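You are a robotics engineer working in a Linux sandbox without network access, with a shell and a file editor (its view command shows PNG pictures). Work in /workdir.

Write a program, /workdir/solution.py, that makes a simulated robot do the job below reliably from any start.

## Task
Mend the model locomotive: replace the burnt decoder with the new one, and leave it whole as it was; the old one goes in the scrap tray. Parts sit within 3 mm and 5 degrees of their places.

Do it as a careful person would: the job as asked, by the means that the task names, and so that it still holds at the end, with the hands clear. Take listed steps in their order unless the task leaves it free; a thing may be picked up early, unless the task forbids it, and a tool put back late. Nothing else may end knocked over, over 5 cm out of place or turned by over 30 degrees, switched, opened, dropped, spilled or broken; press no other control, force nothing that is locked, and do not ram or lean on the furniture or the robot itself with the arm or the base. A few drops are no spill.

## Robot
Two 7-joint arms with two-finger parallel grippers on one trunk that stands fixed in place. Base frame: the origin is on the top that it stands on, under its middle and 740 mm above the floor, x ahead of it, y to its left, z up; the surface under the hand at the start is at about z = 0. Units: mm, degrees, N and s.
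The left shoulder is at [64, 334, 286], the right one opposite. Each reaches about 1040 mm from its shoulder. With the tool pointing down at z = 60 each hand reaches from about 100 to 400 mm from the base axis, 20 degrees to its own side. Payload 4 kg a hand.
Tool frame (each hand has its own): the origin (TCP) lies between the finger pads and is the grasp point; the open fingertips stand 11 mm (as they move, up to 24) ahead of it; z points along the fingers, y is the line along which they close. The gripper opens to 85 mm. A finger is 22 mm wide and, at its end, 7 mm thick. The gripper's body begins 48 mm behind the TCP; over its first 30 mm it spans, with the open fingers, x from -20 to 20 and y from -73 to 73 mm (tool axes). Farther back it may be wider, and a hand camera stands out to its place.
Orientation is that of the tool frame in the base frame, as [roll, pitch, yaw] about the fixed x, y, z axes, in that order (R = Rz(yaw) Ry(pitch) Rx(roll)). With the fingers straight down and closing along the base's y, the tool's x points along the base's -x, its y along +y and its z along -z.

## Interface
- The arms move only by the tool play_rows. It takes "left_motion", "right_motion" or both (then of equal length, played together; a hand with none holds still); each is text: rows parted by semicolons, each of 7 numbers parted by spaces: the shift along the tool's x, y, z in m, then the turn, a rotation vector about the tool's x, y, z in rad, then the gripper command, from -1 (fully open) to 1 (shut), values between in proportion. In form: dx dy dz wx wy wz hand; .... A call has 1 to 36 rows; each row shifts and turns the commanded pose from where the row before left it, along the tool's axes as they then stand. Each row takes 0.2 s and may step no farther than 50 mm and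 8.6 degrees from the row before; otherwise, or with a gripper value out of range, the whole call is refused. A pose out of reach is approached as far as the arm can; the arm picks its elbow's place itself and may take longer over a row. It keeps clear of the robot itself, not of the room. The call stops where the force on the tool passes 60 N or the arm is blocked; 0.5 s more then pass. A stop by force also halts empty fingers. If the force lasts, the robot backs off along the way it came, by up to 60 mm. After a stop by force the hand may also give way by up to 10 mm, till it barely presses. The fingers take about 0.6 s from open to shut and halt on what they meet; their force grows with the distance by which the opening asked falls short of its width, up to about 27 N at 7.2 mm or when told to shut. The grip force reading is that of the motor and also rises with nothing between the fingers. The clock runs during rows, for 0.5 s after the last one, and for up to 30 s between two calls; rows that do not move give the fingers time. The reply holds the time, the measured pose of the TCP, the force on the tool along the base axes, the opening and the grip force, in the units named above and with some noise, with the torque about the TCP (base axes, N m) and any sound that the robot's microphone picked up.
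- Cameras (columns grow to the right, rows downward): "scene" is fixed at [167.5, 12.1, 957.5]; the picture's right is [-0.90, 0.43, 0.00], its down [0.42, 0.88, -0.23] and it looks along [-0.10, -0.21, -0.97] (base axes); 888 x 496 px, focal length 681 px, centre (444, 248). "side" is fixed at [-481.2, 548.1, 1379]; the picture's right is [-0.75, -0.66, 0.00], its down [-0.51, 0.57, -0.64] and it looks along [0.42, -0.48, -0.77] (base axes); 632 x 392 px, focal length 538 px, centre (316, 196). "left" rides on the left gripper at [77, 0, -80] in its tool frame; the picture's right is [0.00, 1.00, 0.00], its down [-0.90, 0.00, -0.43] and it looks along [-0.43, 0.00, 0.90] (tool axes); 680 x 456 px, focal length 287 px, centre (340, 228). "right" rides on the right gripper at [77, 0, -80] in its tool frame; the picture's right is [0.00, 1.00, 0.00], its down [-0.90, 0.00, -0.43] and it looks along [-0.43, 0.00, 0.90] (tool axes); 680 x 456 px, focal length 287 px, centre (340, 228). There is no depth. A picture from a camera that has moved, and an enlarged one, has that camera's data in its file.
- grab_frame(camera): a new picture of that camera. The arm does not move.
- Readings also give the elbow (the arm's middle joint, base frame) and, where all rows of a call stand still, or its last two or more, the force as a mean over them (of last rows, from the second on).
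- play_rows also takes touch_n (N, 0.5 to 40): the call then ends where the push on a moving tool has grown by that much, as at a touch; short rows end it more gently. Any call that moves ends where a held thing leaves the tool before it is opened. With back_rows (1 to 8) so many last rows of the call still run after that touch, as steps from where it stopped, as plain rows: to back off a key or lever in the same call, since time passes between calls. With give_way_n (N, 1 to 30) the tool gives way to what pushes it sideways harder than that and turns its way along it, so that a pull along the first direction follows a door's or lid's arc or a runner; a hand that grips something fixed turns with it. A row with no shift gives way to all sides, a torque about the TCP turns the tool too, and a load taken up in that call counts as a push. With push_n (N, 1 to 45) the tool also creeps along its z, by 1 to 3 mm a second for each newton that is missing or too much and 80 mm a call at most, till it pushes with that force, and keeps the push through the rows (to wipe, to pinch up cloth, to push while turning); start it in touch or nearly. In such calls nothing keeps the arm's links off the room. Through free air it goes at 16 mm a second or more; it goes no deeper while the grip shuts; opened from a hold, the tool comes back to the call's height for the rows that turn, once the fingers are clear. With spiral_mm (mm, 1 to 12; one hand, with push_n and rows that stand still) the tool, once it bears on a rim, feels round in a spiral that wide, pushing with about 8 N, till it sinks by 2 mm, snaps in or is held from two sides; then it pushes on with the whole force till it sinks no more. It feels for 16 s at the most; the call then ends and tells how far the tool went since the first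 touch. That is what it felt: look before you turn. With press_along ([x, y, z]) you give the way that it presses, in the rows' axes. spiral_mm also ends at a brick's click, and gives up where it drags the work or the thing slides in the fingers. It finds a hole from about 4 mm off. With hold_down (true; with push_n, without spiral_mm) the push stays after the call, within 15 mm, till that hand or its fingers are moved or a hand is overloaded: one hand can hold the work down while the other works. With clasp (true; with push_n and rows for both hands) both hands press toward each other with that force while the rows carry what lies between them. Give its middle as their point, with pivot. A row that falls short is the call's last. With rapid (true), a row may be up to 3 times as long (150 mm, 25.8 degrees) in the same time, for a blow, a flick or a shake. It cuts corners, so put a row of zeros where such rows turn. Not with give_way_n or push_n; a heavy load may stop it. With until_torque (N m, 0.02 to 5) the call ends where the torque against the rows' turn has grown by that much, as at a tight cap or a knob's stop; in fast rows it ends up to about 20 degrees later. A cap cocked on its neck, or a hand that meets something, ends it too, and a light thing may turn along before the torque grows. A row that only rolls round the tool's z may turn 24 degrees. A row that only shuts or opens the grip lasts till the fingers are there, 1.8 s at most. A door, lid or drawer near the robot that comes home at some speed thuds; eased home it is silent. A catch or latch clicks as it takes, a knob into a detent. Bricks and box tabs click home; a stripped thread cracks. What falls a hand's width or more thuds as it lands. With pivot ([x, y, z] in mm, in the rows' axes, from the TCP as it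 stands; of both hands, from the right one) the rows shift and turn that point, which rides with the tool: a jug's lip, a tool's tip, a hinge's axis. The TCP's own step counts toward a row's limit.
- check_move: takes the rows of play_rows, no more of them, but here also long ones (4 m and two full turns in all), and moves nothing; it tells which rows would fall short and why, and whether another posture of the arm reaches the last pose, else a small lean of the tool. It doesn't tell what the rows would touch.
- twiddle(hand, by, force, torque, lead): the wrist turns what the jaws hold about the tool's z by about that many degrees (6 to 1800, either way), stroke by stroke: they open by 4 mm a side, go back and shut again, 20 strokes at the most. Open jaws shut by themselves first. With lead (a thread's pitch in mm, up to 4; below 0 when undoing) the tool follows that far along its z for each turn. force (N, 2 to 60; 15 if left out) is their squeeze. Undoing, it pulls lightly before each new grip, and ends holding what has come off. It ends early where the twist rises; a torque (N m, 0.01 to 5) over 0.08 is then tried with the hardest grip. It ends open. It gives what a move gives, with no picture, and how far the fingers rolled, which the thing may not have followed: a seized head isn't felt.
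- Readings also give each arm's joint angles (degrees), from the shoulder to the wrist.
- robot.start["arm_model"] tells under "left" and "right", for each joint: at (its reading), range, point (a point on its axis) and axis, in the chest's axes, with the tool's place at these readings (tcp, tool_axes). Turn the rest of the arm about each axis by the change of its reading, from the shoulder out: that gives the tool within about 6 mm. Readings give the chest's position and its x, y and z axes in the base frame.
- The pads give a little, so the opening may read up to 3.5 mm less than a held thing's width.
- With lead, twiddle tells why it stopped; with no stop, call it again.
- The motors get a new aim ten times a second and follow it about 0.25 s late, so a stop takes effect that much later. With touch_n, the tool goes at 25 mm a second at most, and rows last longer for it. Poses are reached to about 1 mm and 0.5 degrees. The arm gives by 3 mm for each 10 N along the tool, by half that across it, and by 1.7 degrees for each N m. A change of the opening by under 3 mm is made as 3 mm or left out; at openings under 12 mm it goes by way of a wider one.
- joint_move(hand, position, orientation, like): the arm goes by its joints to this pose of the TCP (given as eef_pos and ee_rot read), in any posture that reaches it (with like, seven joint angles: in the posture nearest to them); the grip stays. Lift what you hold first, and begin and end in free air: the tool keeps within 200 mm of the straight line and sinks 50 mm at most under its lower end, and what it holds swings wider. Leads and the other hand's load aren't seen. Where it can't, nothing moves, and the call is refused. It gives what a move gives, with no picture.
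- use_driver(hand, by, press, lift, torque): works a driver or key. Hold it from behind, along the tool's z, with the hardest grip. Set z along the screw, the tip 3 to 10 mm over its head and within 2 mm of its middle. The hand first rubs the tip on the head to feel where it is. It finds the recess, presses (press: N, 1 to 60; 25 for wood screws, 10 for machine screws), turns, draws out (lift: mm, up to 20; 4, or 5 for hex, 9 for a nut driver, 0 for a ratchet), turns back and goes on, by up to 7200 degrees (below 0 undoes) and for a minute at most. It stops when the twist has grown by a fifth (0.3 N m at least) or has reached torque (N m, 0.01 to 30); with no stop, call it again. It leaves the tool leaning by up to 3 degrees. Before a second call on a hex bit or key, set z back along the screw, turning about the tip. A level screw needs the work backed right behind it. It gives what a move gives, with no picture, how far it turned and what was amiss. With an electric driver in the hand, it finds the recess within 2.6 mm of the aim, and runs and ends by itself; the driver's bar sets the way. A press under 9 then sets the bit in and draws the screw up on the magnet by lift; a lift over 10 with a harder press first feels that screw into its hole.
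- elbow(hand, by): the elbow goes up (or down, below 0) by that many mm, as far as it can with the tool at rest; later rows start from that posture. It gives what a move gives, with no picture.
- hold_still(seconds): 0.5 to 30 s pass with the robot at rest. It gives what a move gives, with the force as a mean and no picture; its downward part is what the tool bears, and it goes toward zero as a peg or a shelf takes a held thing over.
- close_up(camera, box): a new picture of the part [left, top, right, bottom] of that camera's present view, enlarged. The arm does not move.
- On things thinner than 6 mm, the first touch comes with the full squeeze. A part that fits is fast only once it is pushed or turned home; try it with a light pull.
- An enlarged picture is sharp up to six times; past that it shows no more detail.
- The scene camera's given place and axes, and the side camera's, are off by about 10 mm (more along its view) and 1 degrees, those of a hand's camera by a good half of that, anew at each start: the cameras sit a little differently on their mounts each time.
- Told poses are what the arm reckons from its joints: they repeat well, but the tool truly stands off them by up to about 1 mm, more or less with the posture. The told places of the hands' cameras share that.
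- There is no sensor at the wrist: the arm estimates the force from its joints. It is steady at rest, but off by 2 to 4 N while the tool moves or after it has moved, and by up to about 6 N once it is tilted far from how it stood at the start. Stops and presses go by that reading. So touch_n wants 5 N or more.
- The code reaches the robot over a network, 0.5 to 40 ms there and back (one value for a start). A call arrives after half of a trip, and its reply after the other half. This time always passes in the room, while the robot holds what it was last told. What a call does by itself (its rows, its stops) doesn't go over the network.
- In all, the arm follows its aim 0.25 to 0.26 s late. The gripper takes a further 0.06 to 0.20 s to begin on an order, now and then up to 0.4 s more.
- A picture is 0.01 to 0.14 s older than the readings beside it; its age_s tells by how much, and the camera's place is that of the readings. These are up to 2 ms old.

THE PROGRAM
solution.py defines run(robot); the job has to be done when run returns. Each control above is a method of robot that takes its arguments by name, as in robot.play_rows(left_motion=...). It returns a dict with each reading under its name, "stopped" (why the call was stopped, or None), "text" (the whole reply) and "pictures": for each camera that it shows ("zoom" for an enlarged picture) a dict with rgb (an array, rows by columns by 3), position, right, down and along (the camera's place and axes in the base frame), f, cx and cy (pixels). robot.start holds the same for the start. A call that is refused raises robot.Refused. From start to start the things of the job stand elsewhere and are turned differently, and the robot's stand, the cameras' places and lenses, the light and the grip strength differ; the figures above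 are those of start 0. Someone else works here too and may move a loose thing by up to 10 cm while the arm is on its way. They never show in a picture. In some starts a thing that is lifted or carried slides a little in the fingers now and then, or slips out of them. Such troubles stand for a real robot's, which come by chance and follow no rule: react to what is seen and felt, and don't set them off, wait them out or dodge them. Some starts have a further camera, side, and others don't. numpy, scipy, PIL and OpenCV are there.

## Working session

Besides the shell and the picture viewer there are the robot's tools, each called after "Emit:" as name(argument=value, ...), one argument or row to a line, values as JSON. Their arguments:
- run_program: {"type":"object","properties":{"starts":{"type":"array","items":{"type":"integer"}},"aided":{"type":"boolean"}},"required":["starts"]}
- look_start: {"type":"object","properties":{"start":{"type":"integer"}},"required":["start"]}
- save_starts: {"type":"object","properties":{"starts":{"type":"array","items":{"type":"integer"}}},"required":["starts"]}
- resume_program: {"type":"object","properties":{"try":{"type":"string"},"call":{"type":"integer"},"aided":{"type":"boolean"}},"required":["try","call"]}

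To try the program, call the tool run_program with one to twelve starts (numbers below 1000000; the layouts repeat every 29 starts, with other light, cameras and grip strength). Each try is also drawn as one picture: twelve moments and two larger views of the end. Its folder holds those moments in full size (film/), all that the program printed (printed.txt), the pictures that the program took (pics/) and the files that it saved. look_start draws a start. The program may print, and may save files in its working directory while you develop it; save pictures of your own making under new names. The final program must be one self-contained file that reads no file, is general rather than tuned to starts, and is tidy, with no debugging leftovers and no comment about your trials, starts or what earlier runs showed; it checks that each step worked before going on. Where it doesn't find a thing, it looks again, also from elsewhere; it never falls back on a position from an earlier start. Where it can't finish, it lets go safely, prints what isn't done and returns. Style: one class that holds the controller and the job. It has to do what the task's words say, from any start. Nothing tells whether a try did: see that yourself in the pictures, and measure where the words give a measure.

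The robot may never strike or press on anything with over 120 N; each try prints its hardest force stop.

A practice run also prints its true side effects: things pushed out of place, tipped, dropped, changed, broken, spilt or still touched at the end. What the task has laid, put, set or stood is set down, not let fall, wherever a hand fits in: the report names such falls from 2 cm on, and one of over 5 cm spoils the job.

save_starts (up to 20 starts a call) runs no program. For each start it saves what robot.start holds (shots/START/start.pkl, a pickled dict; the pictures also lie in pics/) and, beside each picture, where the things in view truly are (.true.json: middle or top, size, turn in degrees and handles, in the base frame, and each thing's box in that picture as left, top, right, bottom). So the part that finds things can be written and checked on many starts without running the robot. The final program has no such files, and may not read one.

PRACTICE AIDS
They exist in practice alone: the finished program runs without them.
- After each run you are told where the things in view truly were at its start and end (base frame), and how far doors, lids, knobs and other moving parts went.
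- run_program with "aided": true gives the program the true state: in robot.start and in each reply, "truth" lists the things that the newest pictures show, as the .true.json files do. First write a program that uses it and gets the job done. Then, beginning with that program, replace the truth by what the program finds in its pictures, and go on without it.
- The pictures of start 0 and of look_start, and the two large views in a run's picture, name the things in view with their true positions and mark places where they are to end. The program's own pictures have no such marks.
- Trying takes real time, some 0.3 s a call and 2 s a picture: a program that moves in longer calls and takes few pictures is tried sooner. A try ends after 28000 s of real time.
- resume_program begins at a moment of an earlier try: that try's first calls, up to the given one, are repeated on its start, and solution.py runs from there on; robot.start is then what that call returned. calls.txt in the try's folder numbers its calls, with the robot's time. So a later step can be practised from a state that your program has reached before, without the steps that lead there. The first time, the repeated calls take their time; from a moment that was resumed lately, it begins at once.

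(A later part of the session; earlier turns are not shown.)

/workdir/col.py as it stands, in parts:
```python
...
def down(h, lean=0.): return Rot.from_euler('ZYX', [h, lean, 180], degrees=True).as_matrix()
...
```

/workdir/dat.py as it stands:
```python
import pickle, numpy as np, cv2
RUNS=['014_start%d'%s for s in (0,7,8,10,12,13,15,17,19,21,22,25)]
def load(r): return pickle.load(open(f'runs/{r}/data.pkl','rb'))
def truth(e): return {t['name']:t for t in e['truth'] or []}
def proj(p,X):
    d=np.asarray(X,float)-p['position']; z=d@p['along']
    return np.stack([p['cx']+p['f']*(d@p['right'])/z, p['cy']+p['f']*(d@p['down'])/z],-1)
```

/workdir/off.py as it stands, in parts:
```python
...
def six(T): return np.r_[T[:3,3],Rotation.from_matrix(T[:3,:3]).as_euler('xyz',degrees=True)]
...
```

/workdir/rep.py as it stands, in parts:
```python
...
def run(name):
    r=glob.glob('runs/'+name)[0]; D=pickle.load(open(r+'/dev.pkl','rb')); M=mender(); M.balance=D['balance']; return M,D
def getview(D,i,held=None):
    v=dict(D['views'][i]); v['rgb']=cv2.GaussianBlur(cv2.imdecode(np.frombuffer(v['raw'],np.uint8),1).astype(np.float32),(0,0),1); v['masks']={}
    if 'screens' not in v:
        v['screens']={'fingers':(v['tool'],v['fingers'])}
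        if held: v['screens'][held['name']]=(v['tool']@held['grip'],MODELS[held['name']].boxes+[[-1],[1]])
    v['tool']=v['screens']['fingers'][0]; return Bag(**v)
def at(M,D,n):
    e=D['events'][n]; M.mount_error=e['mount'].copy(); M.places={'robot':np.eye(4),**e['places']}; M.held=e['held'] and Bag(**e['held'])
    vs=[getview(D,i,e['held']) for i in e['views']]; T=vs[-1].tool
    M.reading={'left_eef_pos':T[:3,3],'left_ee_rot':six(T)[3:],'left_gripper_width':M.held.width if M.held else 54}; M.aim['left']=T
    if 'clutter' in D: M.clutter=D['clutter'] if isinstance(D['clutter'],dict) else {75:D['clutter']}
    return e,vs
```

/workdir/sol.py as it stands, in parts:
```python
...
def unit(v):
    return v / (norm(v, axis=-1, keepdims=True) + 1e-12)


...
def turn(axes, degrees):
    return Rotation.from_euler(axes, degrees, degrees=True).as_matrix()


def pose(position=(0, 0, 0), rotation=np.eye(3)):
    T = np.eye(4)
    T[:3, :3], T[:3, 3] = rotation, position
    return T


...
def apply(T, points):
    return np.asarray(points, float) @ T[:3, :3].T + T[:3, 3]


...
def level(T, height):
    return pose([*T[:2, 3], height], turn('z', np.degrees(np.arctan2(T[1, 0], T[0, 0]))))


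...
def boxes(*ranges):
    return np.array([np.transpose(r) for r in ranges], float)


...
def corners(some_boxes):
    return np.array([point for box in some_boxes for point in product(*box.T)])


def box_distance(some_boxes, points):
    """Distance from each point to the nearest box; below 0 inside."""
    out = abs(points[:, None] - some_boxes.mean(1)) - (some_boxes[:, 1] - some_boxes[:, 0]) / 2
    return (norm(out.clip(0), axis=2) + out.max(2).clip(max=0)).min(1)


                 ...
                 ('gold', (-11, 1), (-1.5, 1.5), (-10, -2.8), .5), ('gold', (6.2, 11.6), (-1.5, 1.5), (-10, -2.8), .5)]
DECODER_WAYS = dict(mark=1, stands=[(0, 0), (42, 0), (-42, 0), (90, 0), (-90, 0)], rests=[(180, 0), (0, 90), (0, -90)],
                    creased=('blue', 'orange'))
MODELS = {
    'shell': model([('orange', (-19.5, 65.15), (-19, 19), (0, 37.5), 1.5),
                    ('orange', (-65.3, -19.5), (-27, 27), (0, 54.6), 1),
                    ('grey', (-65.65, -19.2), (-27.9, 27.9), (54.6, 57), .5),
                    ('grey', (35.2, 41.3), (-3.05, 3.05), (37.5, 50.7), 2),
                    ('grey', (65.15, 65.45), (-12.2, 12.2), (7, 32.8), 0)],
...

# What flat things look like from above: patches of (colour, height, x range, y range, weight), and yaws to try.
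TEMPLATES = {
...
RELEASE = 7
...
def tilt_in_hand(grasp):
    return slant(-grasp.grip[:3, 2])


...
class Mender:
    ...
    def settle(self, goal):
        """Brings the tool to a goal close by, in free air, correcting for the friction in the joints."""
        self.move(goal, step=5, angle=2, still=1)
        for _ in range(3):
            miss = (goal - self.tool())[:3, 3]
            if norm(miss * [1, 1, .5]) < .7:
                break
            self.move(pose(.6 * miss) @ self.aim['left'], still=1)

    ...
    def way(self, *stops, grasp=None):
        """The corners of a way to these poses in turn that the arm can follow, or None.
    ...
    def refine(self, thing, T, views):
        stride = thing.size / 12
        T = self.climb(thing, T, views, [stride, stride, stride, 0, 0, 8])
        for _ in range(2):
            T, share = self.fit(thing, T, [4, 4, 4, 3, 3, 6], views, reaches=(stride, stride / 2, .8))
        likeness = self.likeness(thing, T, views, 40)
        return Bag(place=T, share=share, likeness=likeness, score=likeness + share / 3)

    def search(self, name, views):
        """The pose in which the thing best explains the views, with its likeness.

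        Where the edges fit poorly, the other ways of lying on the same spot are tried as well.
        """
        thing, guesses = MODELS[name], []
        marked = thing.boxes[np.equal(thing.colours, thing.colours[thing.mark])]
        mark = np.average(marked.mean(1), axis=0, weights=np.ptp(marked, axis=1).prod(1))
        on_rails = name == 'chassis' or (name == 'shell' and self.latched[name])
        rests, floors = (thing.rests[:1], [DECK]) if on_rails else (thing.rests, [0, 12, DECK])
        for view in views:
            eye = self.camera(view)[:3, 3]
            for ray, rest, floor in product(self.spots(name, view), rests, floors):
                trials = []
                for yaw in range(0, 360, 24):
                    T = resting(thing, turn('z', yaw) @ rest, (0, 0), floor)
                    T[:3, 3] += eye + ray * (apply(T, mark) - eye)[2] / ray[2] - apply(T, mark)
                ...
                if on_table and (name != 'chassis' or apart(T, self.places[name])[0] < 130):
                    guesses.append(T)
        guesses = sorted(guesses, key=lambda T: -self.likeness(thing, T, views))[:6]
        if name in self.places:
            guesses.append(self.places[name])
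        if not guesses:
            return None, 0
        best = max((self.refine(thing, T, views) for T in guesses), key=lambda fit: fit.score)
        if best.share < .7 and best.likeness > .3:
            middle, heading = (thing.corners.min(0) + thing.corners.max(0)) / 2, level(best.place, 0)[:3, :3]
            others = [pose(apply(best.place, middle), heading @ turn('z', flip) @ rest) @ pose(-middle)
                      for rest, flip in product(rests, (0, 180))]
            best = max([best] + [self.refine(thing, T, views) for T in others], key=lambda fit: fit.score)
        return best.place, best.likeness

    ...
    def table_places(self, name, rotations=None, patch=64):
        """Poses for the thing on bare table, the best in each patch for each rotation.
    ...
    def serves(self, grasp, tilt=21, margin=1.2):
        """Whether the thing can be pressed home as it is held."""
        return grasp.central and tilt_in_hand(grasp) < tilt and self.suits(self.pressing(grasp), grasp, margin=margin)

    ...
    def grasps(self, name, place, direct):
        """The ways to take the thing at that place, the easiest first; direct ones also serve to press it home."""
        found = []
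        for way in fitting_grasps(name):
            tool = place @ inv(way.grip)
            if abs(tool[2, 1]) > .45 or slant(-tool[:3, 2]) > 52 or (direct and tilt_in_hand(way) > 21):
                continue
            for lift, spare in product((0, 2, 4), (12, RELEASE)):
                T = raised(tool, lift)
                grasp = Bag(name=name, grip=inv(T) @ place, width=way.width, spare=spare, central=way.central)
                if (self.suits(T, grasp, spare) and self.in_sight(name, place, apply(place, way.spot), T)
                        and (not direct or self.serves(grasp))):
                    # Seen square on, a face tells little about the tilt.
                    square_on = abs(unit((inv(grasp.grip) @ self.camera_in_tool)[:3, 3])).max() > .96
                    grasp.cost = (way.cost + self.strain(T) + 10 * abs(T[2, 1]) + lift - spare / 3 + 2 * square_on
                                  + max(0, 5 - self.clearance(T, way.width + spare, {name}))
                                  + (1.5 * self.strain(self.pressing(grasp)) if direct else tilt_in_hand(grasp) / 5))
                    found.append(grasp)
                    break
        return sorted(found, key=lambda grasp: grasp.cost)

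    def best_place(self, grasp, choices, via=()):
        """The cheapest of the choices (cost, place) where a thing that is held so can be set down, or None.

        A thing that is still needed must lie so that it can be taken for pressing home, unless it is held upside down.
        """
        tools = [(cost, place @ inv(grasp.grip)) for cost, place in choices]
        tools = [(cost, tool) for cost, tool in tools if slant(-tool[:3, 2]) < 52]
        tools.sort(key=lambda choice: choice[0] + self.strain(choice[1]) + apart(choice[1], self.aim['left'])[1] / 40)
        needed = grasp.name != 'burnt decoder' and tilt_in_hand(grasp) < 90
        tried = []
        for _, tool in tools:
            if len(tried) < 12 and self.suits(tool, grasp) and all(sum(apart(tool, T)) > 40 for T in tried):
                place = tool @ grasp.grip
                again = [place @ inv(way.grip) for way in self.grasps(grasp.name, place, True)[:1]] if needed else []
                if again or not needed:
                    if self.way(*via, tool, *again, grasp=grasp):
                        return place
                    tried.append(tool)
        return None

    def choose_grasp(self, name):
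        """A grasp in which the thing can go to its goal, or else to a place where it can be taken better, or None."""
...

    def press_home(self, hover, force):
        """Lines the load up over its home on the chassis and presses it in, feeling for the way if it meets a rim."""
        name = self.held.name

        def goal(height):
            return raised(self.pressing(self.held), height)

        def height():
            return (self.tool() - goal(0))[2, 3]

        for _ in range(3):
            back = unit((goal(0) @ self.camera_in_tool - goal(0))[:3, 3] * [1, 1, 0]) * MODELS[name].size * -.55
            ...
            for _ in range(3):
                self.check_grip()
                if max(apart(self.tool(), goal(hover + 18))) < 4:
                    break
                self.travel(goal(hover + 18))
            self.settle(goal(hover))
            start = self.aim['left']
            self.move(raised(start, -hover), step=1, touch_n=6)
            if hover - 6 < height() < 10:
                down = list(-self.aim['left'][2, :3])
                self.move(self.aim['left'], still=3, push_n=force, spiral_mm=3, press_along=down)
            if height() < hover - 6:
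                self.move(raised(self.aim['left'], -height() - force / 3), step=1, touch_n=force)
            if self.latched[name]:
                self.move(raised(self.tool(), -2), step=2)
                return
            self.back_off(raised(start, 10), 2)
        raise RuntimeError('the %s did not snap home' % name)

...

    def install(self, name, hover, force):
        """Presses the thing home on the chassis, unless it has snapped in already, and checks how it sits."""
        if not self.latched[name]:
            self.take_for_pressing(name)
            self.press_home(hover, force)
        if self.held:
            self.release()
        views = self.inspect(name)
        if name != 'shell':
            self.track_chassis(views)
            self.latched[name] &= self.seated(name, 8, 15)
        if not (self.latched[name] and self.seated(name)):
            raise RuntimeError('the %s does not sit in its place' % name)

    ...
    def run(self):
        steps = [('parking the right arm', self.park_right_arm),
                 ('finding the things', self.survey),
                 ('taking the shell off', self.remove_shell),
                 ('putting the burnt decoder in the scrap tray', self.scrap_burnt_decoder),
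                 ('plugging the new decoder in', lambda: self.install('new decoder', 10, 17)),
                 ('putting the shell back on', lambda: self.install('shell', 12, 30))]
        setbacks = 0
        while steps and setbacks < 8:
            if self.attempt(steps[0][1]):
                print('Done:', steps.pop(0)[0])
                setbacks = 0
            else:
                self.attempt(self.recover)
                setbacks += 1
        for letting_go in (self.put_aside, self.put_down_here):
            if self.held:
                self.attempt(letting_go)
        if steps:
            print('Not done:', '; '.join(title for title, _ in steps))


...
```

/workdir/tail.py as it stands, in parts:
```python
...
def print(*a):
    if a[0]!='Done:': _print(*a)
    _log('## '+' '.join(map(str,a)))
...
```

```bash
cd /workdir && sed -n '134,150p' runs/046_start203/log.txt | cut -c1-420; echo; for d in runs/030* runs/031* runs/037* runs/041* runs/042* runs/046*; do [ -f $d/log.txt ] && echo "$d $(grep -E '^E.* search shell' $d/log.txt | tail -1 | sed 's/.*search shell //; s/v\[.*truth//') | $(grep -E 'since the first touch' $d/log.txt | tail -1 | sed 's/.*p3 //; s/the left tool went since the first touch://; s/| stopped.*//' | cut -c1-110)"; done | cut -c6-230
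```

```text
E35 board chassis [179.3 -220.3 49.1 -0.0 0.2 -90.0] v[37] share 1.00 truth [179.0, -221.0, 46.0] y-90.0 t0
E36 grip shell [179.7 -145.8 110.0 -0.0 0.0 -90.5] v[38] in hand [-4.2 0.3 25.4 -0.1 -0.2 0.2] truth [180.0, -146.0, 138.0] y-90.0 t0
181   t257 p8 [179.9 -223.3 104.0] [-179.7 0.1 -89.8] F[-0.4 1.7 -0.9] w38.1  
E37 grip shell [180.1 -219.5 77.2 0.5 -1.7 -90.1] v[39] in hand [-3.8 -0.0 26.8 0.2 1.8 0.3] truth [180.0, -218.0, 103.0] y-90.0 t3
183   t261 p5 [180.0 -223.7 87.3] [-180.0 1.8 -89.8] F[0.0 0.3 0.1] w38.1  
184   t262 p2 [179.3 -224.5 87.7] [-180.0 1.8 -89.8] F[0.8 1.3 -0.2] w38.1  
185   t265 p13 [179.4 -224.7 82.2] [-180.0 2.5 -89.7] F[2.4 0.0 0.5] w38.1 T6 stopped in row 13 (left hand): the force on the tool changed by as much as was asked; the commanded pose now lies on the row's line, as far along as the tool got
186   t276 p3 [181.1 -224.6 81.7] [178.7 2.2 -91.6] F[-0.8 1.1 0.5] w38.1  the left tool went since the first touch: [1.2, 0.0, -0.4] | heard: snap | stopped in row 3 (left hand): it sank and bears again, or is held from two sides; the commanded pose is now the measured one
187   t279 p16 [181.2 -224.9 81.6] [178.7 2.2 -91.6] F[-1.4 9.4 25.9] w38.1 T30 
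188   t281 p7 [181.2 -225.0 81.6] [178.7 2.2 -91.5] F[-1.1 2.0 3.2] w38.1  
189   t283 p1 [181.2 -224.9 81.6] [178.7 2.2 -91.5] F[-0.6 0.3 -0.8] w44.9  
190   t285 p7 [181.9 -225.7 124.6] [178.8 2.1 -91.5] F[0.5 0.2 -1.8] w44.9 T40 
191   t286 p1 [181.9 -225.7 124.5] [178.8 2.1 -91.5] F[0.4 0.2 -1.6] w53.9  
194   t288 p4 [181.3 -228.4 202.7] [179.8 0.1 -91.6] F[0.5 0.6 -0.2] w53.9  
198   t291 p14 [180.7 -228.7 203.1] [-179.7 0.0 -1.7] F[0.2 3.3 0.9] w53.9  
E38 search shell [180.1 -219.8 51.9 0.6 -1.4 -91.6] v[40, 41] like 0.91 cpu 2 truth [180.0, -219.0, 80.0] y-92.0 t2
## Done: putting the shell back on

030_start10 [180.9 -219.9 51.2 0.1 -0.0 -89.7]  [181.0, -220.0, 79.0] y-90.0 t0 | [186.7 -239.6 85.1] [-179.1 -17.5 -179.4] F[-1.2 -0.9 1.7] w30.0   [0.6, 0.7, -6.1] | heard: snap 
030_start13 [179.4 -218.7 51.0 0.3 0.1 -90.5]  [180.0, -219.0, 79.0] y-91.0 t0 | [181.8 -240.2 84.9] [-178.6 5.2 -1.2] F[-1.0 1.3 2.5] w30.1   [0.0, 0.2, -7.6] | heard: snap 
030_start15 [180.8 -221.4 51.2 0.5 0.1 -90.7]  [180.0, -220.0, 79.0] y-91.0 t0 | [179.2 -238.9 85.4] [-179.5 -10.7 -90.9] F[0.3 -1.7 1.3] w17.9   [-1.0, 0.7, -6.0] | heard: snap 
030_start17 [187.7 -217.8 50.9 0.3 -3.7 -91.1]  [185.0, -216.0, 79.0] y-91.0 t4 | [180.2 -227.5 95.9] [-179.4 11.4 -88.2] F[4.5 -2.7 7.3] w38.1   [-0.2, 0.2, -0.4]
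030_start18 [179.7 -219.2 51.4 0.3 0.0 -89.7]  [180.0, -219.0, 79.0] y-90.0 t0 | [180.3 -239.8 85.4] [178.8 -0.1 -90.0] F[-0.7 -0.1 1.7] w18.0   [0.4, 1.3, -6.6] | heard: snap 
030_start19 [179.1 -220.0 51.3 0.1 0.1 -90.0]  [179.0, -220.0, 79.0] y-90.0 t0 | [183.3 -239.8 86.5] [-178.6 -8.7 -179.4] F[-0.2 0.9 -0.4] w30.4   [0.7, 0.6, -6.0] | heard: snap 
030_start2 [179.3 -221.5 51.3 0.2 -0.0 -90.3]  [180.0, -220.0, 79.0] y-90.0 t0 | [179.5 -237.0 86.0] [179.2 -10.0 -90.3] F[-1.0 0.6 2.1] w18.0   [-0.6, 1.5, -6.1] | heard: snap 
030_start8 [180.5 -221.5 51.4 0.2 0.2 -90.2]  [180.0, -220.0, 79.0] y-90.0 t0 | [180.3 -241.3 86.0] [179.0 -0.8 -90.2] F[-0.4 0.4 1.2] w17.9   [0.9, 0.1, -5.9] | heard: snap 
031_start101 [179.9 -219.3 51.1 0.5 0.3 -90.1]  [180.0, -219.0, 79.0] y-90.0 t0 | [180.1 -241.4 86.2] [-179.9 0.3 -90.0] F[0.3 -0.7 1.3] w17.9   [0.1, -0.1, -5.7] | heard: snap 
031_start102 [180.4 -219.8 51.2 0.3 0.3 -90.8]  [180.0, -220.0, 79.0] y-91.0 t0 | [178.0 -240.7 84.7] [179.5 1.8 179.8] F[-1.8 1.4 2.5] w29.9   [-0.5, -0.2, -7.2] | heard: snap 
031_start103 [180.6 -221.0 51.3 0.2 0.2 -90.2]  [181.0, -220.0, 79.0] y-90.0 t0 | [189.2 -240.1 85.9] [179.7 22.2 0.1] F[0.5 -1.5 1.4] w30.0   [-0.2, -0.3, -7.8] | heard: snap 
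031_start104 [186.7 -221.5 48.9 0.3 0.5 -90.6]  [186.0, -220.0, 77.0] y-90.0 t0 | 
031_start105 [179.2 -220.8 51.0 0.3 0.2 -89.4]  [180.0, -220.0, 79.0] y-90.0 t0 | [179.7 -237.5 85.8] [-179.8 -10.7 -89.5] F[0.1 -0.4 1.8] w17.8   [-0.1, 0.5, -5.9] | heard: snap 
031_start106 [180.2 -220.6 51.3 0.1 0.2 -89.5]  [180.0, -220.0, 79.0] y-89.0 t0 | [182.1 -239.8 89.4] [179.9 -9.2 -179.0] F[-1.8 -0.7 2.4] w29.9   [1.4, 0.4, -5.9] | heard: snap 
031_start107 [179.1 -220.4 51.0 0.3 -0.0 -89.5]  [180.0, -219.0, 79.0] y-90.0 t0 | [179.2 -235.6 85.8] [179.4 -10.9 -89.8] F[0.5 0.9 1.6] w18.1   [-0.3, 1.2, -5.8] | heard: snap 
031_start46 [180.9 -220.4 51.8 0.1 0.2 -90.1]  [180.0, -219.0, 79.0] y-90.0 t0 | [180.1 -237.7 85.9] [-179.7 -9.6 -89.9] F[2.6 -3.4 -1.0] w17.9   [0.1, 0.2, -5.6] | heard: snap 
037_start104 [180.5 -219.3 51.8 -0.1 0.2 -90.5]  [180.0, -218.0, 79.0] y-90.0 t0 | [179.8 -236.8 89.0] [-179.7 -9.0 -90.1] F[0.8 2.1 0.9] w18.0   [-0.1, 1.2, -5.8] | heard: snap 
037_start108 [180.9 -221.1 51.8 -0.2 0.1 -90.6]  [180.0, -220.0, 79.0] y-91.0 t0 | [180.0 -238.3 90.5] [-179.3 0.1 -90.2] F[0.3 0.6 1.9] w18.0   [-0.5, 0.8, -5.8] | heard: snap 
037_start109 [180.9 -217.8 51.1 0.3 0.1 -89.4]  [180.0, -218.0, 79.0] y-89.0 t0 | [177.7 -239.1 88.3] [-179.8 0.2 -179.0] F[-0.9 0.9 1.5] w30.1   [1.0, 1.2, -6.8] | heard: snap 
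037_start110 [180.4 -219.3 51.2 0.3 0.2 -90.2]  [180.0, -220.0, 79.0] y-90.0 t0 | [179.9 -239.1 86.8] [-179.8 0.6 -90.2] F[0.1 -0.7 1.7] w17.9   [-0.1, 0.6, -6.0] | heard: snap 
037_start111 [180.5 -218.8 51.0 0.5 0.3 -90.1]  [180.0, -219.0, 79.0] y-90.0 t0 | [178.5 -222.5 79.9] [-179.6 0.7 -89.9] F[8.2 3.8 8.2] w38.0   [-1.0, -0.7, -0.3]
037_start112 [179.6 -222.0 50.7 0.4 0.2 -89.7]  [179.0, -221.0, 79.0] y-90.0 t0 | [179.5 -242.5 86.5] [-179.7 -0.6 -89.9] F[0.7 0.5 1.0] w18.0   [-0.6, -0.1, -6.0] | heard: snap 
037_start113 [179.6 -218.4 51.4 0.3 0.1 -90.2]  [179.0, -219.0, 79.0] y-90.0 t0 | [179.9 -238.1 85.9] [180.0 -0.2 -89.9] F[-0.2 0.9 2.5] w18.1   [-0.1, 1.2, -5.8] | heard: snap 
037_start114 [181.1 -221.4 51.0 8.6 0.2 -89.9]  [176.0, -221.0, 79.0] y-90.0 t8 | 
041_start104 [180.4 -220.7 51.2 0.1 0.1 -90.1]  [180.0, -219.0, 79.0] y-90.0 t0 | 
041_start114 [181.0 -220.2 51.0 0.5 0.1 -90.1]  [180.0, -220.0, 79.0] y-90.0 t0 | 
041_start115 [181.1 -219.4 51.4 0.1 -0.1 -89.9]  [180.0, -220.0, 79.0] y-90.0 t0 | 
041_start116 [180.9 -220.5 51.4 0.5 0.1 -89.9]  [180.0, -219.0, 79.0] y-90.0 t0 | 
041_start117 [180.3 -220.3 51.0 0.5 0.0 -89.9]  [180.0, -220.0, 79.0] y-90.0 t0 | 
041_start118 [179.6 -219.4 51.0 0.4 0.2 -89.9]  [180.0, -219.0, 79.0] y-90.0 t0 | 
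041_start119 [181.5 -220.0 51.1 0.4 0.1 -89.9]  [180.0, -219.0, 79.0] y-90.0 t0 | 
041_start120 [180.4 -219.8 51.6 -0.1 0.3 -89.8]  [180.0, -220.0, 79.0] y-90.0 t0 | 
042_start114 [180.6 -220.3 51.4 0.4 -0.0 -90.1]  [180.0, -220.0, 79.0] y-90.0 t0 | [179.1 -240.1 85.7] [-179.7 -0.3 -89.8] F[0.5 0.6 1.3] w18.1   [-1.2, 0.4, -5.7] | heard: snap 
042_start121 [181.8 -218.5 51.2 0.4 0.4 -90.0]  [181.0, -219.0, 79.0] y-90.0 t0 | [180.8 -240.1 86.1] [-179.9 0.0 -89.8] F[0.9 -0.7 0.9] w18.1   [0.0, 0.7, -5.9] | heard: snap 
042_start122 [179.9 -218.2 51.5 0.1 0.1 -89.6]  [180.0, -218.0, 79.0] y-90.0 t0 | [180.8 -221.3 80.1] [179.5 1.9 -89.9] F[1.6 1.3 -1.5] w38.0   [0.2, 1.7, -1.6] | heard: snap 
042_start123 [180.6 -222.0 50.7 0.6 0.0 -90.0]  [179.0, -220.0, 79.0] y-90.0 t0 | [179.8 -231.4 91.3] [179.4 18.0 -90.0] F[2.9 0.7 6.5] w38.0   [-0.9, -1.7, -1.6]
042_start124 [180.6 -221.1 51.0 0.5 0.1 -89.6]  [180.0, -219.0, 79.0] y-90.0 t0 | [180.8 -240.4 85.6] [179.9 -0.8 -89.4] F[0.1 -1.1 2.6] w18.0   [0.3, 1.4, -6.3] | heard: snap 
042_start125 [179.2 -219.5 51.2 0.3 0.2 -89.5]  [179.0, -219.0, 79.0] y-90.0 t0 | [179.4 -237.6 86.8] [179.9 -10.1 -90.4] F[-0.8 0.5 1.1] w18.0   [0.0, -0.1, -5.8] | heard: snap 
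042_start126 [179.0 -221.0 51.1 0.3 -0.1 -89.5]  [180.0, -220.0, 79.0] y-90.0 t0 | [179.5 -243.7 88.3] [-179.9 8.8 -89.9] F[-1.3 -0.9 0.2] w18.1   [0.0, 0.2, -5.7] | head pan, tilt: [-53.4, 62.
042_start127 [180.6 -221.7 51.1 0.5 0.1 -89.3]  [180.0, -221.0, 79.0] y-89.0 t0 | [180.5 -240.7 86.9] [-178.8 -0.3 -89.5] F[-0.7 0.2 1.2] w18.0   [-0.2, 0.0, -6.0] | heard: snap 
046_start201 [180.0 -221.6 51.1 0.4 0.3 -90.2]  [181.0, -220.0, 79.0] y-90.0 t0 | [180.2 -242.3 89.4] [-179.5 0.6 -90.2] F[-0.3 -0.5 1.0] w17.8   [0.4, 0.4, -6.0] | heard: snap 
046_start202 [181.2 -218.1 50.9 0.5 -0.0 -89.2]  [180.0, -219.0, 79.0] y-89.0 t0 | [181.0 -235.1 88.1] [179.0 -10.7 -89.5] F[0.4 0.4 2.6] w18.0   [0.5, 1.4, -5.6] | heard: snap 
046_start203 [180.1 -219.8 51.9 0.6 -1.4 -91.6]  [180.0, -219.0, 80.0] y-92.0 t2 | [181.1 -224.6 81.7] [178.7 2.2 -91.6] F[-0.8 1.1 0.5] w38.1   [1.2, 0.0, -0.4] | heard: snap 
046_start204 [180.0 -221.5 51.0 0.4 0.1 -90.2]  [180.0, -220.0, 79.0] y-90.0 t0 | [180.3 -240.2 84.5] [179.3 1.5 -0.2] F[0.4 -0.6 0.9] w30.0   [-0.7, 0.7, -5.9] | heard: snap 
046_start205 [178.8 -220.8 51.4 0.3 0.2 -89.9]  [180.0, -220.0, 79.0] y-90.0 t0 | [179.3 -236.1 86.0] [-180.0 -9.6 -90.3] F[0.5 -0.6 2.9] w17.9   [0.0, 0.1, -4.6] | heard: snap 
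046_start206 [180.7 -218.3 51.2 0.3 0.3 -89.7]  [180.0, -219.0, 79.0] y-90.0 t0 | [180.4 -240.5 86.6] [179.5 -0.1 -89.9] F[0.1 -0.8 1.4] w18.0   [-0.1, 0.3, -5.5] | head pan, tilt: [-7.0, 58.5
046_start207 [178.6 -219.1 51.3 0.4 0.3 -89.7]  [180.0, -220.0, 79.0] y-90.0 t0 | [178.8 -237.2 85.6] [-179.4 -10.5 -89.8] F[-0.2 -1.0 1.6] w17.9   [0.0, 0.4, -5.7] | heard: snap 
046_start208 [181.0 -220.9 51.5 0.2 -0.0 -90.0]  [180.0, -220.0, 79.0] y-90.0 t0 | 
```

```bash
cd /workdir && cat rep.py; cat res.sh; cat xp.sh
```

```text
# replay helpers on dev.pkl
from off import *
import glob
def run(name):
    r=glob.glob('runs/'+name)[0]; D=pickle.load(open(r+'/dev.pkl','rb')); M=mender(); M.balance=D['balance']; return M,D
def getview(D,i,held=None):
    v=dict(D['views'][i]); v['rgb']=cv2.GaussianBlur(cv2.imdecode(np.frombuffer(v['raw'],np.uint8),1).astype(np.float32),(0,0),1); v['masks']={}
    if 'screens' not in v:
        v['screens']={'fingers':(v['tool'],v['fingers'])}
        if held: v['screens'][held['name']]=(v['tool']@held['grip'],MODELS[held['name']].boxes+[[-1],[1]])
    v['tool']=v['screens']['fingers'][0]; return Bag(**v)
def at(M,D,n):
    e=D['events'][n]; M.mount_error=e['mount'].copy(); M.places={'robot':np.eye(4),**e['places']}; M.held=e['held'] and Bag(**e['held'])
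    vs=[getview(D,i,e['held']) for i in e['views']]; T=vs[-1].tool
    M.reading={'left_eef_pos':T[:3,3],'left_ee_rot':six(T)[3:],'left_gripper_width':M.held.width if M.held else 54}; M.aim['left']=T
    if 'clutter' in D: M.clutter=D['clutter'] if isinstance(D['clutter'],dict) else {75:D['clutter']}
    return e,vs
#!/bin/sh
# res.sh folder event start opening first_step(2=shell off,3=scrap,4=plug,5=refit) [extra python]
cd /workdir; cat sol.py tail.py > solution.py; cat >> solution.py <<EOT

def run(robot):
    P,M=_resumed(robot,'$1',$2,$3,$4); k=$5; t0=_tm.time()
    M.park_right_arm=M.survey=lambda:None
    if k>2: M.remove_shell=lambda:None; M.latched['shell']=False
    if k>3: M.scrap_burnt_decoder=lambda:None; M.latched['burnt decoder']=False
    if k>4:
        inst=M.install; M.install=lambda n,*a: n=='shell' and inst(n,*a); M.latched['new decoder']=True
    e=_pk.load(open('/workdir/runs/$1/dev.pkl','rb'))['events'][$2]
    if e['what']=='search': M.places[e['name']]=e['T']
    if M.held: M.last_taken=M.held.name; M.held.first_grip=M.held.grip; M.held.loose=False
    $6
    try: M.run()
    except Exception: print(_tb.format_exc()[-500:])
    _print('calls',P.n,'checks',P.checks,'pics',len(M.all),'sim',round(P.t),'real',round(_tm.time()-t0)); _dump(M)
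EOT
python -c "import solution" && echo built
#!/bin/sh
# xp.sh opening < body : a small experiment for resume_program
cd /workdir; cat sol.py > solution.py; { cat <<EOT

def run(robot):
    import pickle
    now=robot.start
    M=Mender(Bag(start=pickle.load(open('/workdir/shots/0/start.pkl','rb')),Refused=robot.Refused)); M.robot=robot
    M.reading=now; M.aim={h:M.tool(h) for h in M.aim}; M.opening['left']=$1; M.last_taken='shell'
    def show(tag=''):
        o=M.reading; print(tag,'t%.1f'%o['time_s'],o['left_eef_pos'],o['left_ee_rot'],'F',o['left_wrist_force'],'w',o['left_gripper_width'],re.findall('heard.*',o['text']))
    def go(tag,*a,**k):
        try: M.move(*a,**k)
        except RuntimeError as e: tag+=' ERR '+str(e)[:40]
        show(tag)
    def jaws(w): M.set_jaws(w); show('jaws %d'%w)
    def hold(s): M.reading=robot.hold_still(seconds=s); show('hold')
    A=M.aim['left']
EOT
sed 's/^/    /'; } >> solution.py; python -c "import solution" && echo built
```

```bash
cd /workdir && cat off.py | head -30; cat > t40.py <<'E'
from rep import *
import sys
def hyp(M,name,T,vs):
    thing=MODELS[name]; middle=(thing.corners.min(0)+thing.corners.max(0))/2; out=[]
    body=thing.boxes[0].mean(0)*[0,1,1]
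    for nm,R in (('same',np.eye(3)),('roll90',turn('x',90)),('roll-90',turn('x',-90)),('roll180',turn('x',180))):
        f=M.refine(thing,T@pose(body,R)@pose(-body),vs)
        out.append('%s l%.2f s%.2f =%.2f low%.1f'%(nm,f.likeness,f.share,f.score,apply(f.place,thing.corners)[:,2].min()))
    return ' | '.join(out)
for r,evs in (('046_start208',(21,25,26,27,40)),):
    M,D=run(r)
    for n in evs:
        e,vs=at(M,D,n); print(r,n,hyp(M,e['name'],e['T'],vs))
for r in ('046_start201','046_start202','046_start204','030_start19','037_start113','042_start123'):
    M,D=run(r)
    for n,e in enumerate(D['events']):
        if e['what']=='search' and e['name']=='new decoder' and len(e['views'])==2 and e['T'] is not None:
            e,vs=at(M,D,n); print(r,n,np.round(six(e['T'])),hyp(M,e['name'],e['T'],vs))
E
python t40.py
```

```text
# offline harness on the collected pictures
import sys, time, pickle, numpy as np, cv2
from dat import load, truth, RUNS
from sol import *
def six(T): return np.r_[T[:3,3],Rotation.from_matrix(T[:3,:3]).as_euler('xyz',degrees=True)]
def fmt(v,n=1): return '['+' '.join(('%.'+str(n)+'f')%x for x in v)+']'
START=pickle.load(open('shots/0/start.pkl','rb'))
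def mender(): return Mender(Bag(start=START,Refused=ValueError))
def V(M,e): M.reading=e['o']; M.aim['left']=M.tool(); return M.view(e['pic'])
def draw(M,thing,T,view,reach=.6,label='',crop=True):
    im=np.ascontiguousarray(view.rgb[:,:,::-1].clip(0,255).astype(np.uint8)); m=M.match_edges(thing,T,view,reach)
    local=inv(M.camera(view))@T; allp=project(view,local,thing.corners)[0]; k=1;o=np.zeros(2)
    if crop:
        lo,hi=allp.min(0).clip(0,view.size),allp.max(0).clip(0,view.size); c=(lo+hi)/2; k=max(1,min(4,(view.size/(hi-lo+60)).min())); o=c-view.size/k/2
    im=cv2.warpAffine(im,np.array([[k,0,-o[0]*k],[0,k,-o[1]*k]],float),(680,456),flags=cv2.INTER_CUBIC)
    P=lambda u:tuple(int(round(a*8)) for a in np.clip((u-o)*k,-3000,3000))
    for b in allp.reshape(-1,8,2):
        for i in range(8):
            for j in (1,2,4):
                if not i&j: cv2.line(im,P(b[i]),P(b[i|j]),(0,255,0),1,cv2.LINE_AA,3)
    if m:
        for p in m.pixels: cv2.circle(im,P(p),9,(255,0,255),-1,cv2.LINE_AA,3)
    cv2.putText(im,label,(5,20),0,.6,(0,255,255),2); return im
def sheet(a,cols=3,name='v/t.png',k=1):
    a=list(a)
    while len(a)%cols: a.append(a[0]*0)
    cv2.imwrite(name,cv2.resize(np.vstack([np.hstack(a[i:i+cols]) for i in range(0,len(a),cols)]),None,fx=k,fy=k,interpolation=cv2.INTER_AREA))
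046_start208 21 same l0.87 s0.94 =1.18 low-0.0 | roll90 l0.80 s0.61 =1.00 low2.0 | roll-90 l0.48 s0.42 =0.62 low2.1 | roll180 l0.61 s0.76 =0.87 low6.6
046_start208 25 same l0.48 s0.49 =0.64 low-0.3 | roll90 l0.46 s0.32 =0.57 low-2.3 | roll-90 l0.21 s0.19 =0.27 low4.6 | roll180 l0.43 s0.44 =0.58 low-0.3
046_start208 26 same l0.78 s0.75 =1.03 low-6.6 | roll90 l0.37 s0.47 =0.53 low-5.5 | roll-90 l0.61 s0.47 =0.77 low-5.0 | roll180 l0.84 s0.87 =1.13 low0.6
046_start208 27 same l0.64 s0.75 =0.89 low-6.1 | roll90 l0.39 s0.22 =0.46 low-3.2 | roll-90 l0.37 s0.29 =0.47 low-4.0 | roll180 l0.74 s0.75 =0.99 low0.6
046_start208 40 same l0.81 s0.85 =1.09 low0.2 | roll90 l0.47 s0.39 =0.60 low-4.5 | roll-90 l0.44 s0.38 =0.57 low-4.8 | roll180 l0.73 s0.88 =1.03 low-6.8
046_start201 26 [ 213.  -72.   10.   -1.   -0. -116.] same l0.84 s0.86 =1.13 low0.3 | roll90 l0.48 s0.40 =0.62 low2.1 | roll-90 l0.55 s0.49 =0.71 low1.8 | roll180 l0.59 s0.69 =0.82 low7.0
046_start201 33 [ 180. -242.   65.   -0.   -0.  -90.] same l0.89 s0.99 =1.22 low54.5 | roll90 l0.50 s0.38 =0.63 low57.0 | roll-90 l0.63 s0.45 =0.78 low61.0 | roll180 l0.66 s0.83 =0.93 low61.2
046_start202 22 [ 162.   27.   11.    0.   -0. -159.] same l0.83 s0.92 =1.13 low0.7 | roll90 l0.52 s0.45 =0.67 low-4.5 | roll-90 l0.56 s0.46 =0.71 low-3.9 | roll180 l0.61 s0.74 =0.85 low7.5
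046_start202 29 [ 181. -238.   64.   -0.   -0.  -90.] same l0.89 s0.99 =1.22 low54.0 | roll90 l0.49 s0.46 =0.64 low56.3 | roll-90 l0.56 s0.50 =0.73 low56.1 | roll180 l0.67 s0.82 =0.94 low60.9
046_start204 21 [ 127.   37.   10.    1.   -1. -121.] same l0.83 s0.90 =1.13 low-0.3 | roll90 l0.47 s0.42 =0.61 low1.8 | roll-90 l0.55 s0.56 =0.73 low1.6 | roll180 l0.58 s0.73 =0.82 low6.7
046_start204 31 [ 180. -241.   64.   -1.   -1.  -90.] same l0.89 s0.99 =1.22 low54.1 | roll90 l0.50 s0.46 =0.65 low56.0 | roll-90 l0.56 s0.58 =0.75 low54.9 | roll180 l0.68 s0.81 =0.95 low61.0
030_start19 21 [151. -94.  16.  -0.  -1.  57.] same l0.81 s0.75 =1.06 low5.6 | roll90 l0.53 s0.49 =0.70 low7.6 | roll-90 l0.46 s0.37 =0.59 low7.6 | roll180 l0.56 s0.64 =0.77 low12.7
030_start19 28 [ 179. -240.   65.    3.   -1.  -90.] same l0.83 s0.95 =1.14 low54.9 | roll90 l0.52 s0.53 =0.70 low57.2 | roll-90 l0.59 s0.49 =0.76 low55.3 | roll180 l0.57 s0.77 =0.83 low61.5
037_start113 24 [ 260.  -32.   10.   -0.   -0. -150.] same l0.90 s0.96 =1.22 low0.2 | roll90 l0.52 s0.39 =0.64 low2.2 | roll-90 l0.55 s0.47 =0.71 low2.1 | roll180 l0.65 s0.77 =0.91 low7.0
037_start113 26 [ 260.  -32.   10.   -0.   -0. -150.] same l0.00 s0.00 =0.00 low0.2 | roll90 l0.00 s0.00 =0.00 low4.7 | roll-90 l0.00 s0.00 =0.00 low4.7 | roll180 l0.00 s0.00 =0.00 low6.8
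037_start113 28 [ 344.   -3.   10.    1.   -1. -151.] same l0.83 s0.84 =1.11 low0.1 | roll90 l0.47 s0.39 =0.60 low2.3 | roll-90 l0.76 s0.56 =0.95 low1.0 | roll180 l0.59 s0.68 =0.81 low7.0
037_start113 35 [ 179. -238.   64.   -0.   -1.  -90.] same l0.79 s0.90 =1.09 low54.3 | roll90 l0.45 s0.36 =0.57 low56.1 | roll-90 l0.51 s0.50 =0.68 low55.8 | roll180 l0.58 s0.73 =0.82 low61.3
042_start123 23 [ 180.   18.   10.    0.    0. -151.] same l0.85 s0.90 =1.15 low-0.5 | roll90 l0.46 s0.43 =0.60 low1.5 | roll-90 l0.76 s0.56 =0.95 low-0.2 | roll180 l0.60 s0.72 =0.84 low6.3
042_start123 25 [ 180.   18.   10.    0.    0. -151.] same l0.00 s0.00 =0.00 low-0.5 | roll90 l0.00 s0.00 =0.00 low4.0 | roll-90 l0.00 s0.00 =0.00 low4.0 | roll180 l0.00 s0.00 =0.00 low6.1
042_start123 27 [ 253.  -40.    9.   91.    0. -153.] same l0.73 s0.73 =0.98 low-0.2 | roll90 l0.39 s0.32 =0.50 low4.7 | roll-90 l0.58 s0.56 =0.77 low-2.5 | roll180 l0.54 s0.57 =0.73 low-0.1
042_start123 33 [  65.  107.    8.   42.    0. -105.] same l0.90 s0.97 =1.22 low-0.2 | roll90 l0.55 s0.52 =0.72 low-1.4 | roll-90 l0.85 s0.84 =1.13 low-1.7 | roll180 l0.59 s0.76 =0.84 low-0.2
042_start123 38 [ 126.   27.    8.   42.   -0. -120.] same l0.90 s0.98 =1.22 low-0.9 | roll90 l0.54 s0.45 =0.69 low-1.4 | roll-90 l0.85 s0.65 =1.06 low-3.2 | roll180 l0.61 s0.77 =0.87 low-0.7
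042_start123 43 [ 193.   20.    8.   42.    1. -104.] same l0.89 s0.95 =1.21 low-0.3 | roll90 l0.51 s0.48 =0.67 low-3.0 | roll-90 l0.78 s0.62 =0.99 low-2.8 | roll180 l0.57 s0.76 =0.83 low-0.4
042_start123 50 [ 180. -241.   64.    0.   -0.  -90.] same l0.80 s0.93 =1.11 low54.4 | roll90 l0.55 s0.46 =0.70 low52.3 | roll-90 l0.51 s0.47 =0.66 low50.4 | roll180 l0.56 s0.76 =0.81 low61.2
```

```bash
cd /workdir && python - <<'E'
s=open('sol.py').read()
def rep(old,new):
    global s
    assert s.count(old)==1,(s.count(old),old)
    s=s.replace(old,new)
rep("""        return Bag(place=T, share=share, likeness=likeness, score=likeness + share / 3)
""","""        sunk = max(0, -3 - apply(T, thing.corners)[:, 2].min())
        return Bag(place=T, likeness=likeness, score=likeness + share / 3 - sunk / 20)
""")
rep("""        Where the edges fit poorly, the other ways of lying on the same spot are tried as well.
""","""        Where the fit leaves a doubt, the other ways of lying on the same spot are tried as well.
""")
rep("""        marked = thing.boxes[np.equal(thing.colours, thing.colours[thing.mark])]
        mark = np.average(marked.mean(1), axis=0, weights=np.ptp(marked, axis=1).prod(1))
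""","""        mark, middle = centroid(thing.boxes[np.equal(thing.colours, thing.colours[thing.mark])]), centroid(thing.boxes)
""")
rep("""        if best.share < .7 and best.likeness > .3:
            middle, heading = (thing.corners.min(0) + thing.corners.max(0)) / 2, level(best.place, 0)[:3, :3]
""","""        if best.likeness > .3 and best.score < 1.1:
            heading = level(best.place, 0)[:3, :3]
""")
rep("""def box_distance(some_boxes, points):
""","""def centroid(some_boxes):
    return np.average(some_boxes.mean(1), axis=0, weights=np.ptp(some_boxes, axis=1).prod(1))


def box_distance(some_boxes, points):
""")
rep("""DECODER_WAYS = dict(mark=1, stands=[(0, 0), (42, 0), (-42, 0), (90, 0), (-90, 0)], rests=[(180, 0), (0, 90), (0, -90)],
                    creased=('blue', 'orange'))
""","""DECODER_WAYS = dict(mark=1, stands=[(0, 0), (42, 0), (-42, 0), (90, 0), (-90, 0), (0, 90), (0, -90)], rests=[(180, 0)],
                    creased=('blue', 'orange'))
""")
rep("""            for lift, spare in product((0, 2, 4), (12, RELEASE)):
""","""            for lift, spare in product((0, 2, 4) if direct else (0, 2, 4, 6), (12, RELEASE)):
""")
rep("""    def press_home(self, hover, force):
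        \"\"\"Lines the load up over its home on the chassis and presses it in, feeling for the way if it meets a rim.\"\"\"
        name = self.held.name
""","""    def press_home(self):
        \"\"\"Lines the load up over its home on the chassis and presses it in, feeling for the way if it meets a rim.\"\"\"
        name = self.held.name
        hover, force, rims = PRESSING[name]
""")
rep("""        for _ in range(3):
            back = unit(""","""        for rim in rims:
            back = unit(""")
rep("""            if hover - 6 < height() < 10:
""","""            if rim < height() < 10:
""")
rep("""            if height() < hover - 6:
""","""            if height() < rim:
""")
rep("""    def install(self, name, hover, force):""","""    def install(self, name):""")
rep("""            self.press_home(hover, force)""","""            self.press_home()""")
rep("""self.install('new decoder', 10, 17))""","""self.install('new decoder'))""")
rep("""self.install('shell', 12, 30))""","""self.install('shell'))""")
rep("""# What flat things look like""","""# How a thing is pressed home: from what height, with what force, and above what height a touch counts as one on a
# rim, for each go.
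PRESSING = {'new decoder': (10, 17, (4, 4, 4)), 'shell': (12, 30, (10, 6, 6))}

# What flat things look like""")
open('sol.py','w').write(s)
E
awk 'length>120' sol.py; cat > t41.py <<'E'
from rep import *
M,D=run('046_start208')
for n in (24,25,26,27,40):
    e,vs=at(M,D,n); t=time.time(); T,l=M.search(e['name'],vs); print(n,np.round(six(T),1),round(l,2),round(time.time()-t))
M.overviews=[getview(D,i) for i in (26,27,28)]
M.way=lambda *a,**k:True
M.latched={k:False for k in M.latched}
M.places['new decoder']=T
for i in range(3):
    t=time.time(); g=M.choose_grasp('new decoder')
    if g is None: print('none'); break
    tool=M.places['new decoder']@inv(g.grip); print('grasp',g.width,np.round(six(tool)),tilt_in_hand(g),round(time.time()-t))
    if M.serves(g): break
    p=M.best_place(g,M.table_places('new decoder')); print(' place',np.round(six(p)),'tool',np.round(six(p@inv(g.grip)))); M.places['new decoder']=p
E
python t41.py
```

```text
24 [302.2  21.5   9.2 -89.   -1.3  52.3] 0.4 16
25 [302.   21.6   9.3 -92.7  -1.1  50.9] 0.48 11
26 [ 2.510e+02  2.510e+01  1.110e+01  1.799e+02 -1.000e-01  8.070e+01] 0.84 11
27 [251.1  25.4  11.2 179.7   0.3  81.2] 0.74 11
40 [ 192.4   28.    10.6 -179.9   -0.7  -89.3] 0.81 10
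grasp 18 [193.  14.  25. 180. -49.  91.] 130.0 6
 place [120.  36.  15.  -0. -90.   0.] tool [135.  36.  29. 180.  40.   0.]
grasp 18 [120.  36.  33. 180.  10.   0.] 100.0 6
 place [136.  36.  15.  -0. -90.   0.] tool [136.  36.  33. 180.  10.   0.]
grasp 18 [136.  36.  33. 180.  10.   0.] 100.0 6
 place [136.  36.  15.  -0. -90.   0.] tool [136.  36.  33. 180.  10.   0.]<sys>:0: UserWarning: Gimbal lock detected. Setting third angle to zero since it is not possible to uniquely determine all angles.
```

```bash
cd /workdir && python - <<'E'
s=open('sol.py').read()
def rep(old,new):
    global s
    assert s.count(old)==1,(s.count(old),old)
    s=s.replace(old,new)
rep("""        A thing that is still needed must lie so that it can be taken for pressing home, unless it is held upside down.
""","""        A thing that is still needed must lie so that it can be taken for pressing home or, if it is held upside down,
        so that the next grasp can stand it up.
""")
rep("""        needed = grasp.name != 'burnt decoder' and tilt_in_hand(grasp) < 90
        tried = []
""","""        needed, tried = grasp.name != 'burnt decoder', []
""")
rep("""                again = [place @ inv(way.grip) for way in self.grasps(grasp.name, place, True)[:1]] if needed else []
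""","""                next_grasps = self.grasps(grasp.name, place, tilt_in_hand(grasp) < 90) if needed else []
                again = [place @ inv(way.grip) for way in next_grasps if tilt_in_hand(way) < 55][:1]
""")
open('sol.py','w').write(s)
E
awk 'length>120' sol.py; cat > t41.py <<'E'
from rep import *
import warnings; warnings.simplefilter('ignore')
M,D=run('046_start208')
e,vs=at(M,D,40); T0=e['T']
M.overviews=[getview(D,i) for i in (26,27,28)]
M.way=lambda *a,**k:True
M.latched={k:False for k in M.latched}
for dx,dy,yaw in ((0,0,0),(60,0,170),(60,-200,40),(-100,-60,70),(60,-100,90)):
  M.places['new decoder']=pose([dx,dy,0])@T0@pose(rotation=turn('z',yaw)); print('--',np.round(six(M.places['new decoder'])))
  for i in range(4):
    t=time.time(); g=M.choose_grasp('new decoder')
    if g is None: print('none',round(time.time()-t)); break
    tool=M.places['new decoder']@inv(g.grip); print('grasp',g.width,np.round(six(tool)),round(tilt_in_hand(g)),round(time.time()-t))
    if M.serves(g): break
    p=M.best_place(g,M.table_places('new decoder')); print(' place',np.round(six(p)),'tool',np.round(six(p@inv(g.grip)))); M.places['new decoder']=p
E
python t41.py
```

```text
-- [ 192.   28.   11. -180.   -1.  -89.]
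grasp 18 [193.  14.  25. 180. -49.  91.] 130 7
 place [136.  36.  15. -45. -90.   0.] tool [146.  26.  29. 180.  40. -45.]
grasp 18 [136.  36.  33. 180.  10. -45.] 100 7
 place [192.  28.  15. -15. -90.   0.] tool [192.  28.  33. 180.  10. -15.]
grasp 18 [192.  28.  33. 180.  10. -15.] 100 20
 place [192.  28.  15. -15. -90.   0.] tool [192.  28.  33. 180.  10. -15.]
grasp 18 [192.  28.  33. 180.  10. -15.] 100 21
 place [192.  28.  15. -15. -90.   0.] tool [192.  28.  33. 180.  10. -15.]
-- [252.  28.  11. 180.   1. 101.]
none 4
-- [ 252. -172.   11. -179.   -0. -129.]
none 4
-- [  92.  -32.   11. -179.   -0. -159.]
grasp 18 [104. -28.  28. 179.  40.  20.] 140 4
 place [136.  36.  15. 105.  90.   0.] tool [ 140.   52.   27. -180.  -50. -105.]
grasp 18 [ 136.   36.   34. -180.  -10. -105.] 100 3
 place [136.  36.  15.  15.  90.   0.] tool [136.  36.  34. 180. -10. -15.]
grasp 18 [151.  32.  29. 180.  40. -15.] 50 20
 place [ 136.   28.   10.    0.    0. -105.] tool [ 140.   42.   26.  180.  -50. -105.]
grasp 18 [ 137.   31.   32.  180.  -10. -105.] 10 0
-- [ 252.  -72.   11. -179.    0. -179.]
none 6
```

```bash
cd /workdir && cat > t42.py <<'E'
from rep import *
import warnings; warnings.simplefilter('ignore')
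M,D=run('046_start208')
e,vs=at(M,D,40); T0=e['T']
M.overviews=[getview(D,i) for i in (26,27,28)]
M.way=lambda *a,**k:True
M.latched={k:False for k in M.latched}
print({k:np.round(six(v)) for k,v in M.places.items()})
name='new decoder'
for P in (pose([136,36,15],turn('xyz',[-45,-90,0])),pose([192,28,15],turn('xyz',[-15,-90,0]))):
    M.places[name]=P; ch=M.table_places(name); print(len(ch))
    for g in M.grasps(name,P,False)[:8]:
        p=M.best_place(g,ch)
        print(g.width,round(tilt_in_hand(g)),round(g.cost,1),np.round(six(P@inv(g.grip))),None if p is None else np.round(six(p)))
E
python t42.py
```

```text
{'robot': array([0., 0., 0., 0., 0., 0.]), 'leaflet': array([ 292., -282.,    0.,   -0.,   27.,   -5.]), 'chassis': array([ 181., -220.,   50.,    0.,    0.,  -90.]), 'pad': array([160., -56.,   0.,   0.,   0.,  92.]), 'tray': array([  65., -156.,    0.,    0.,    0.,   60.]), 'shell': array([384.,   3.,   0.,   0.,   0.,  -0.]), 'burnt decoder': array([  66., -157.,   15.,   -1.,   -0.,  -59.]), 'new decoder': array([192.,  29.,  10.,  -0.,   0., -90.])}
9388
18 90 15.6 [134.  38.  34. 180.   0. -45.] None
18 100 16.3 [136.  36.  34. 180.  10. -45.] [192.  28.  15. -15. -90.   0.]
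18 90 16.8 [134.  38.  34. 180.   0. 135.] None
18 100 17.5 [136.  36.  34. 180. -10. 135.] [136.  36.  15. 165. -90.   0.]
18 110 19.3 [138.  34.  33. 180.  20. -45.] [136.  36.  15. -45. -90.   0.]
18 80 19.6 [131.  41.  34. 180. -10. -45.] None
18 110 20.6 [138.  34.  33. 180. -20. 135.] [192.  28.  15. 150. -90.   0.]
18 80 20.7 [131.  41.  34. 180.  10. 135.] None
9388
18 80 12.3 [185.  30.  34. 180. -10. -15.] None
18 80 12.3 [185.  30.  34. 180.  10. 165.] None
18 70 13.3 [182.  31.  33. 180. -20. -15.] None
18 90 14.0 [189.  29.  34. 180.   0. -15.] None
18 90 14.0 [189.  29.  34. 180.   0. 165.] None
18 70 14.7 [182.  31.  33. 180.  20. 165.] None
18 100 16.3 [192.  28.  34. 180.  10. -15.] [192.  28.  15. -15. -90.   0.]
18 100 16.3 [192.  28.  34. 180. -10. 165.] [136.  36.  15. 165. -90.   0.]
```

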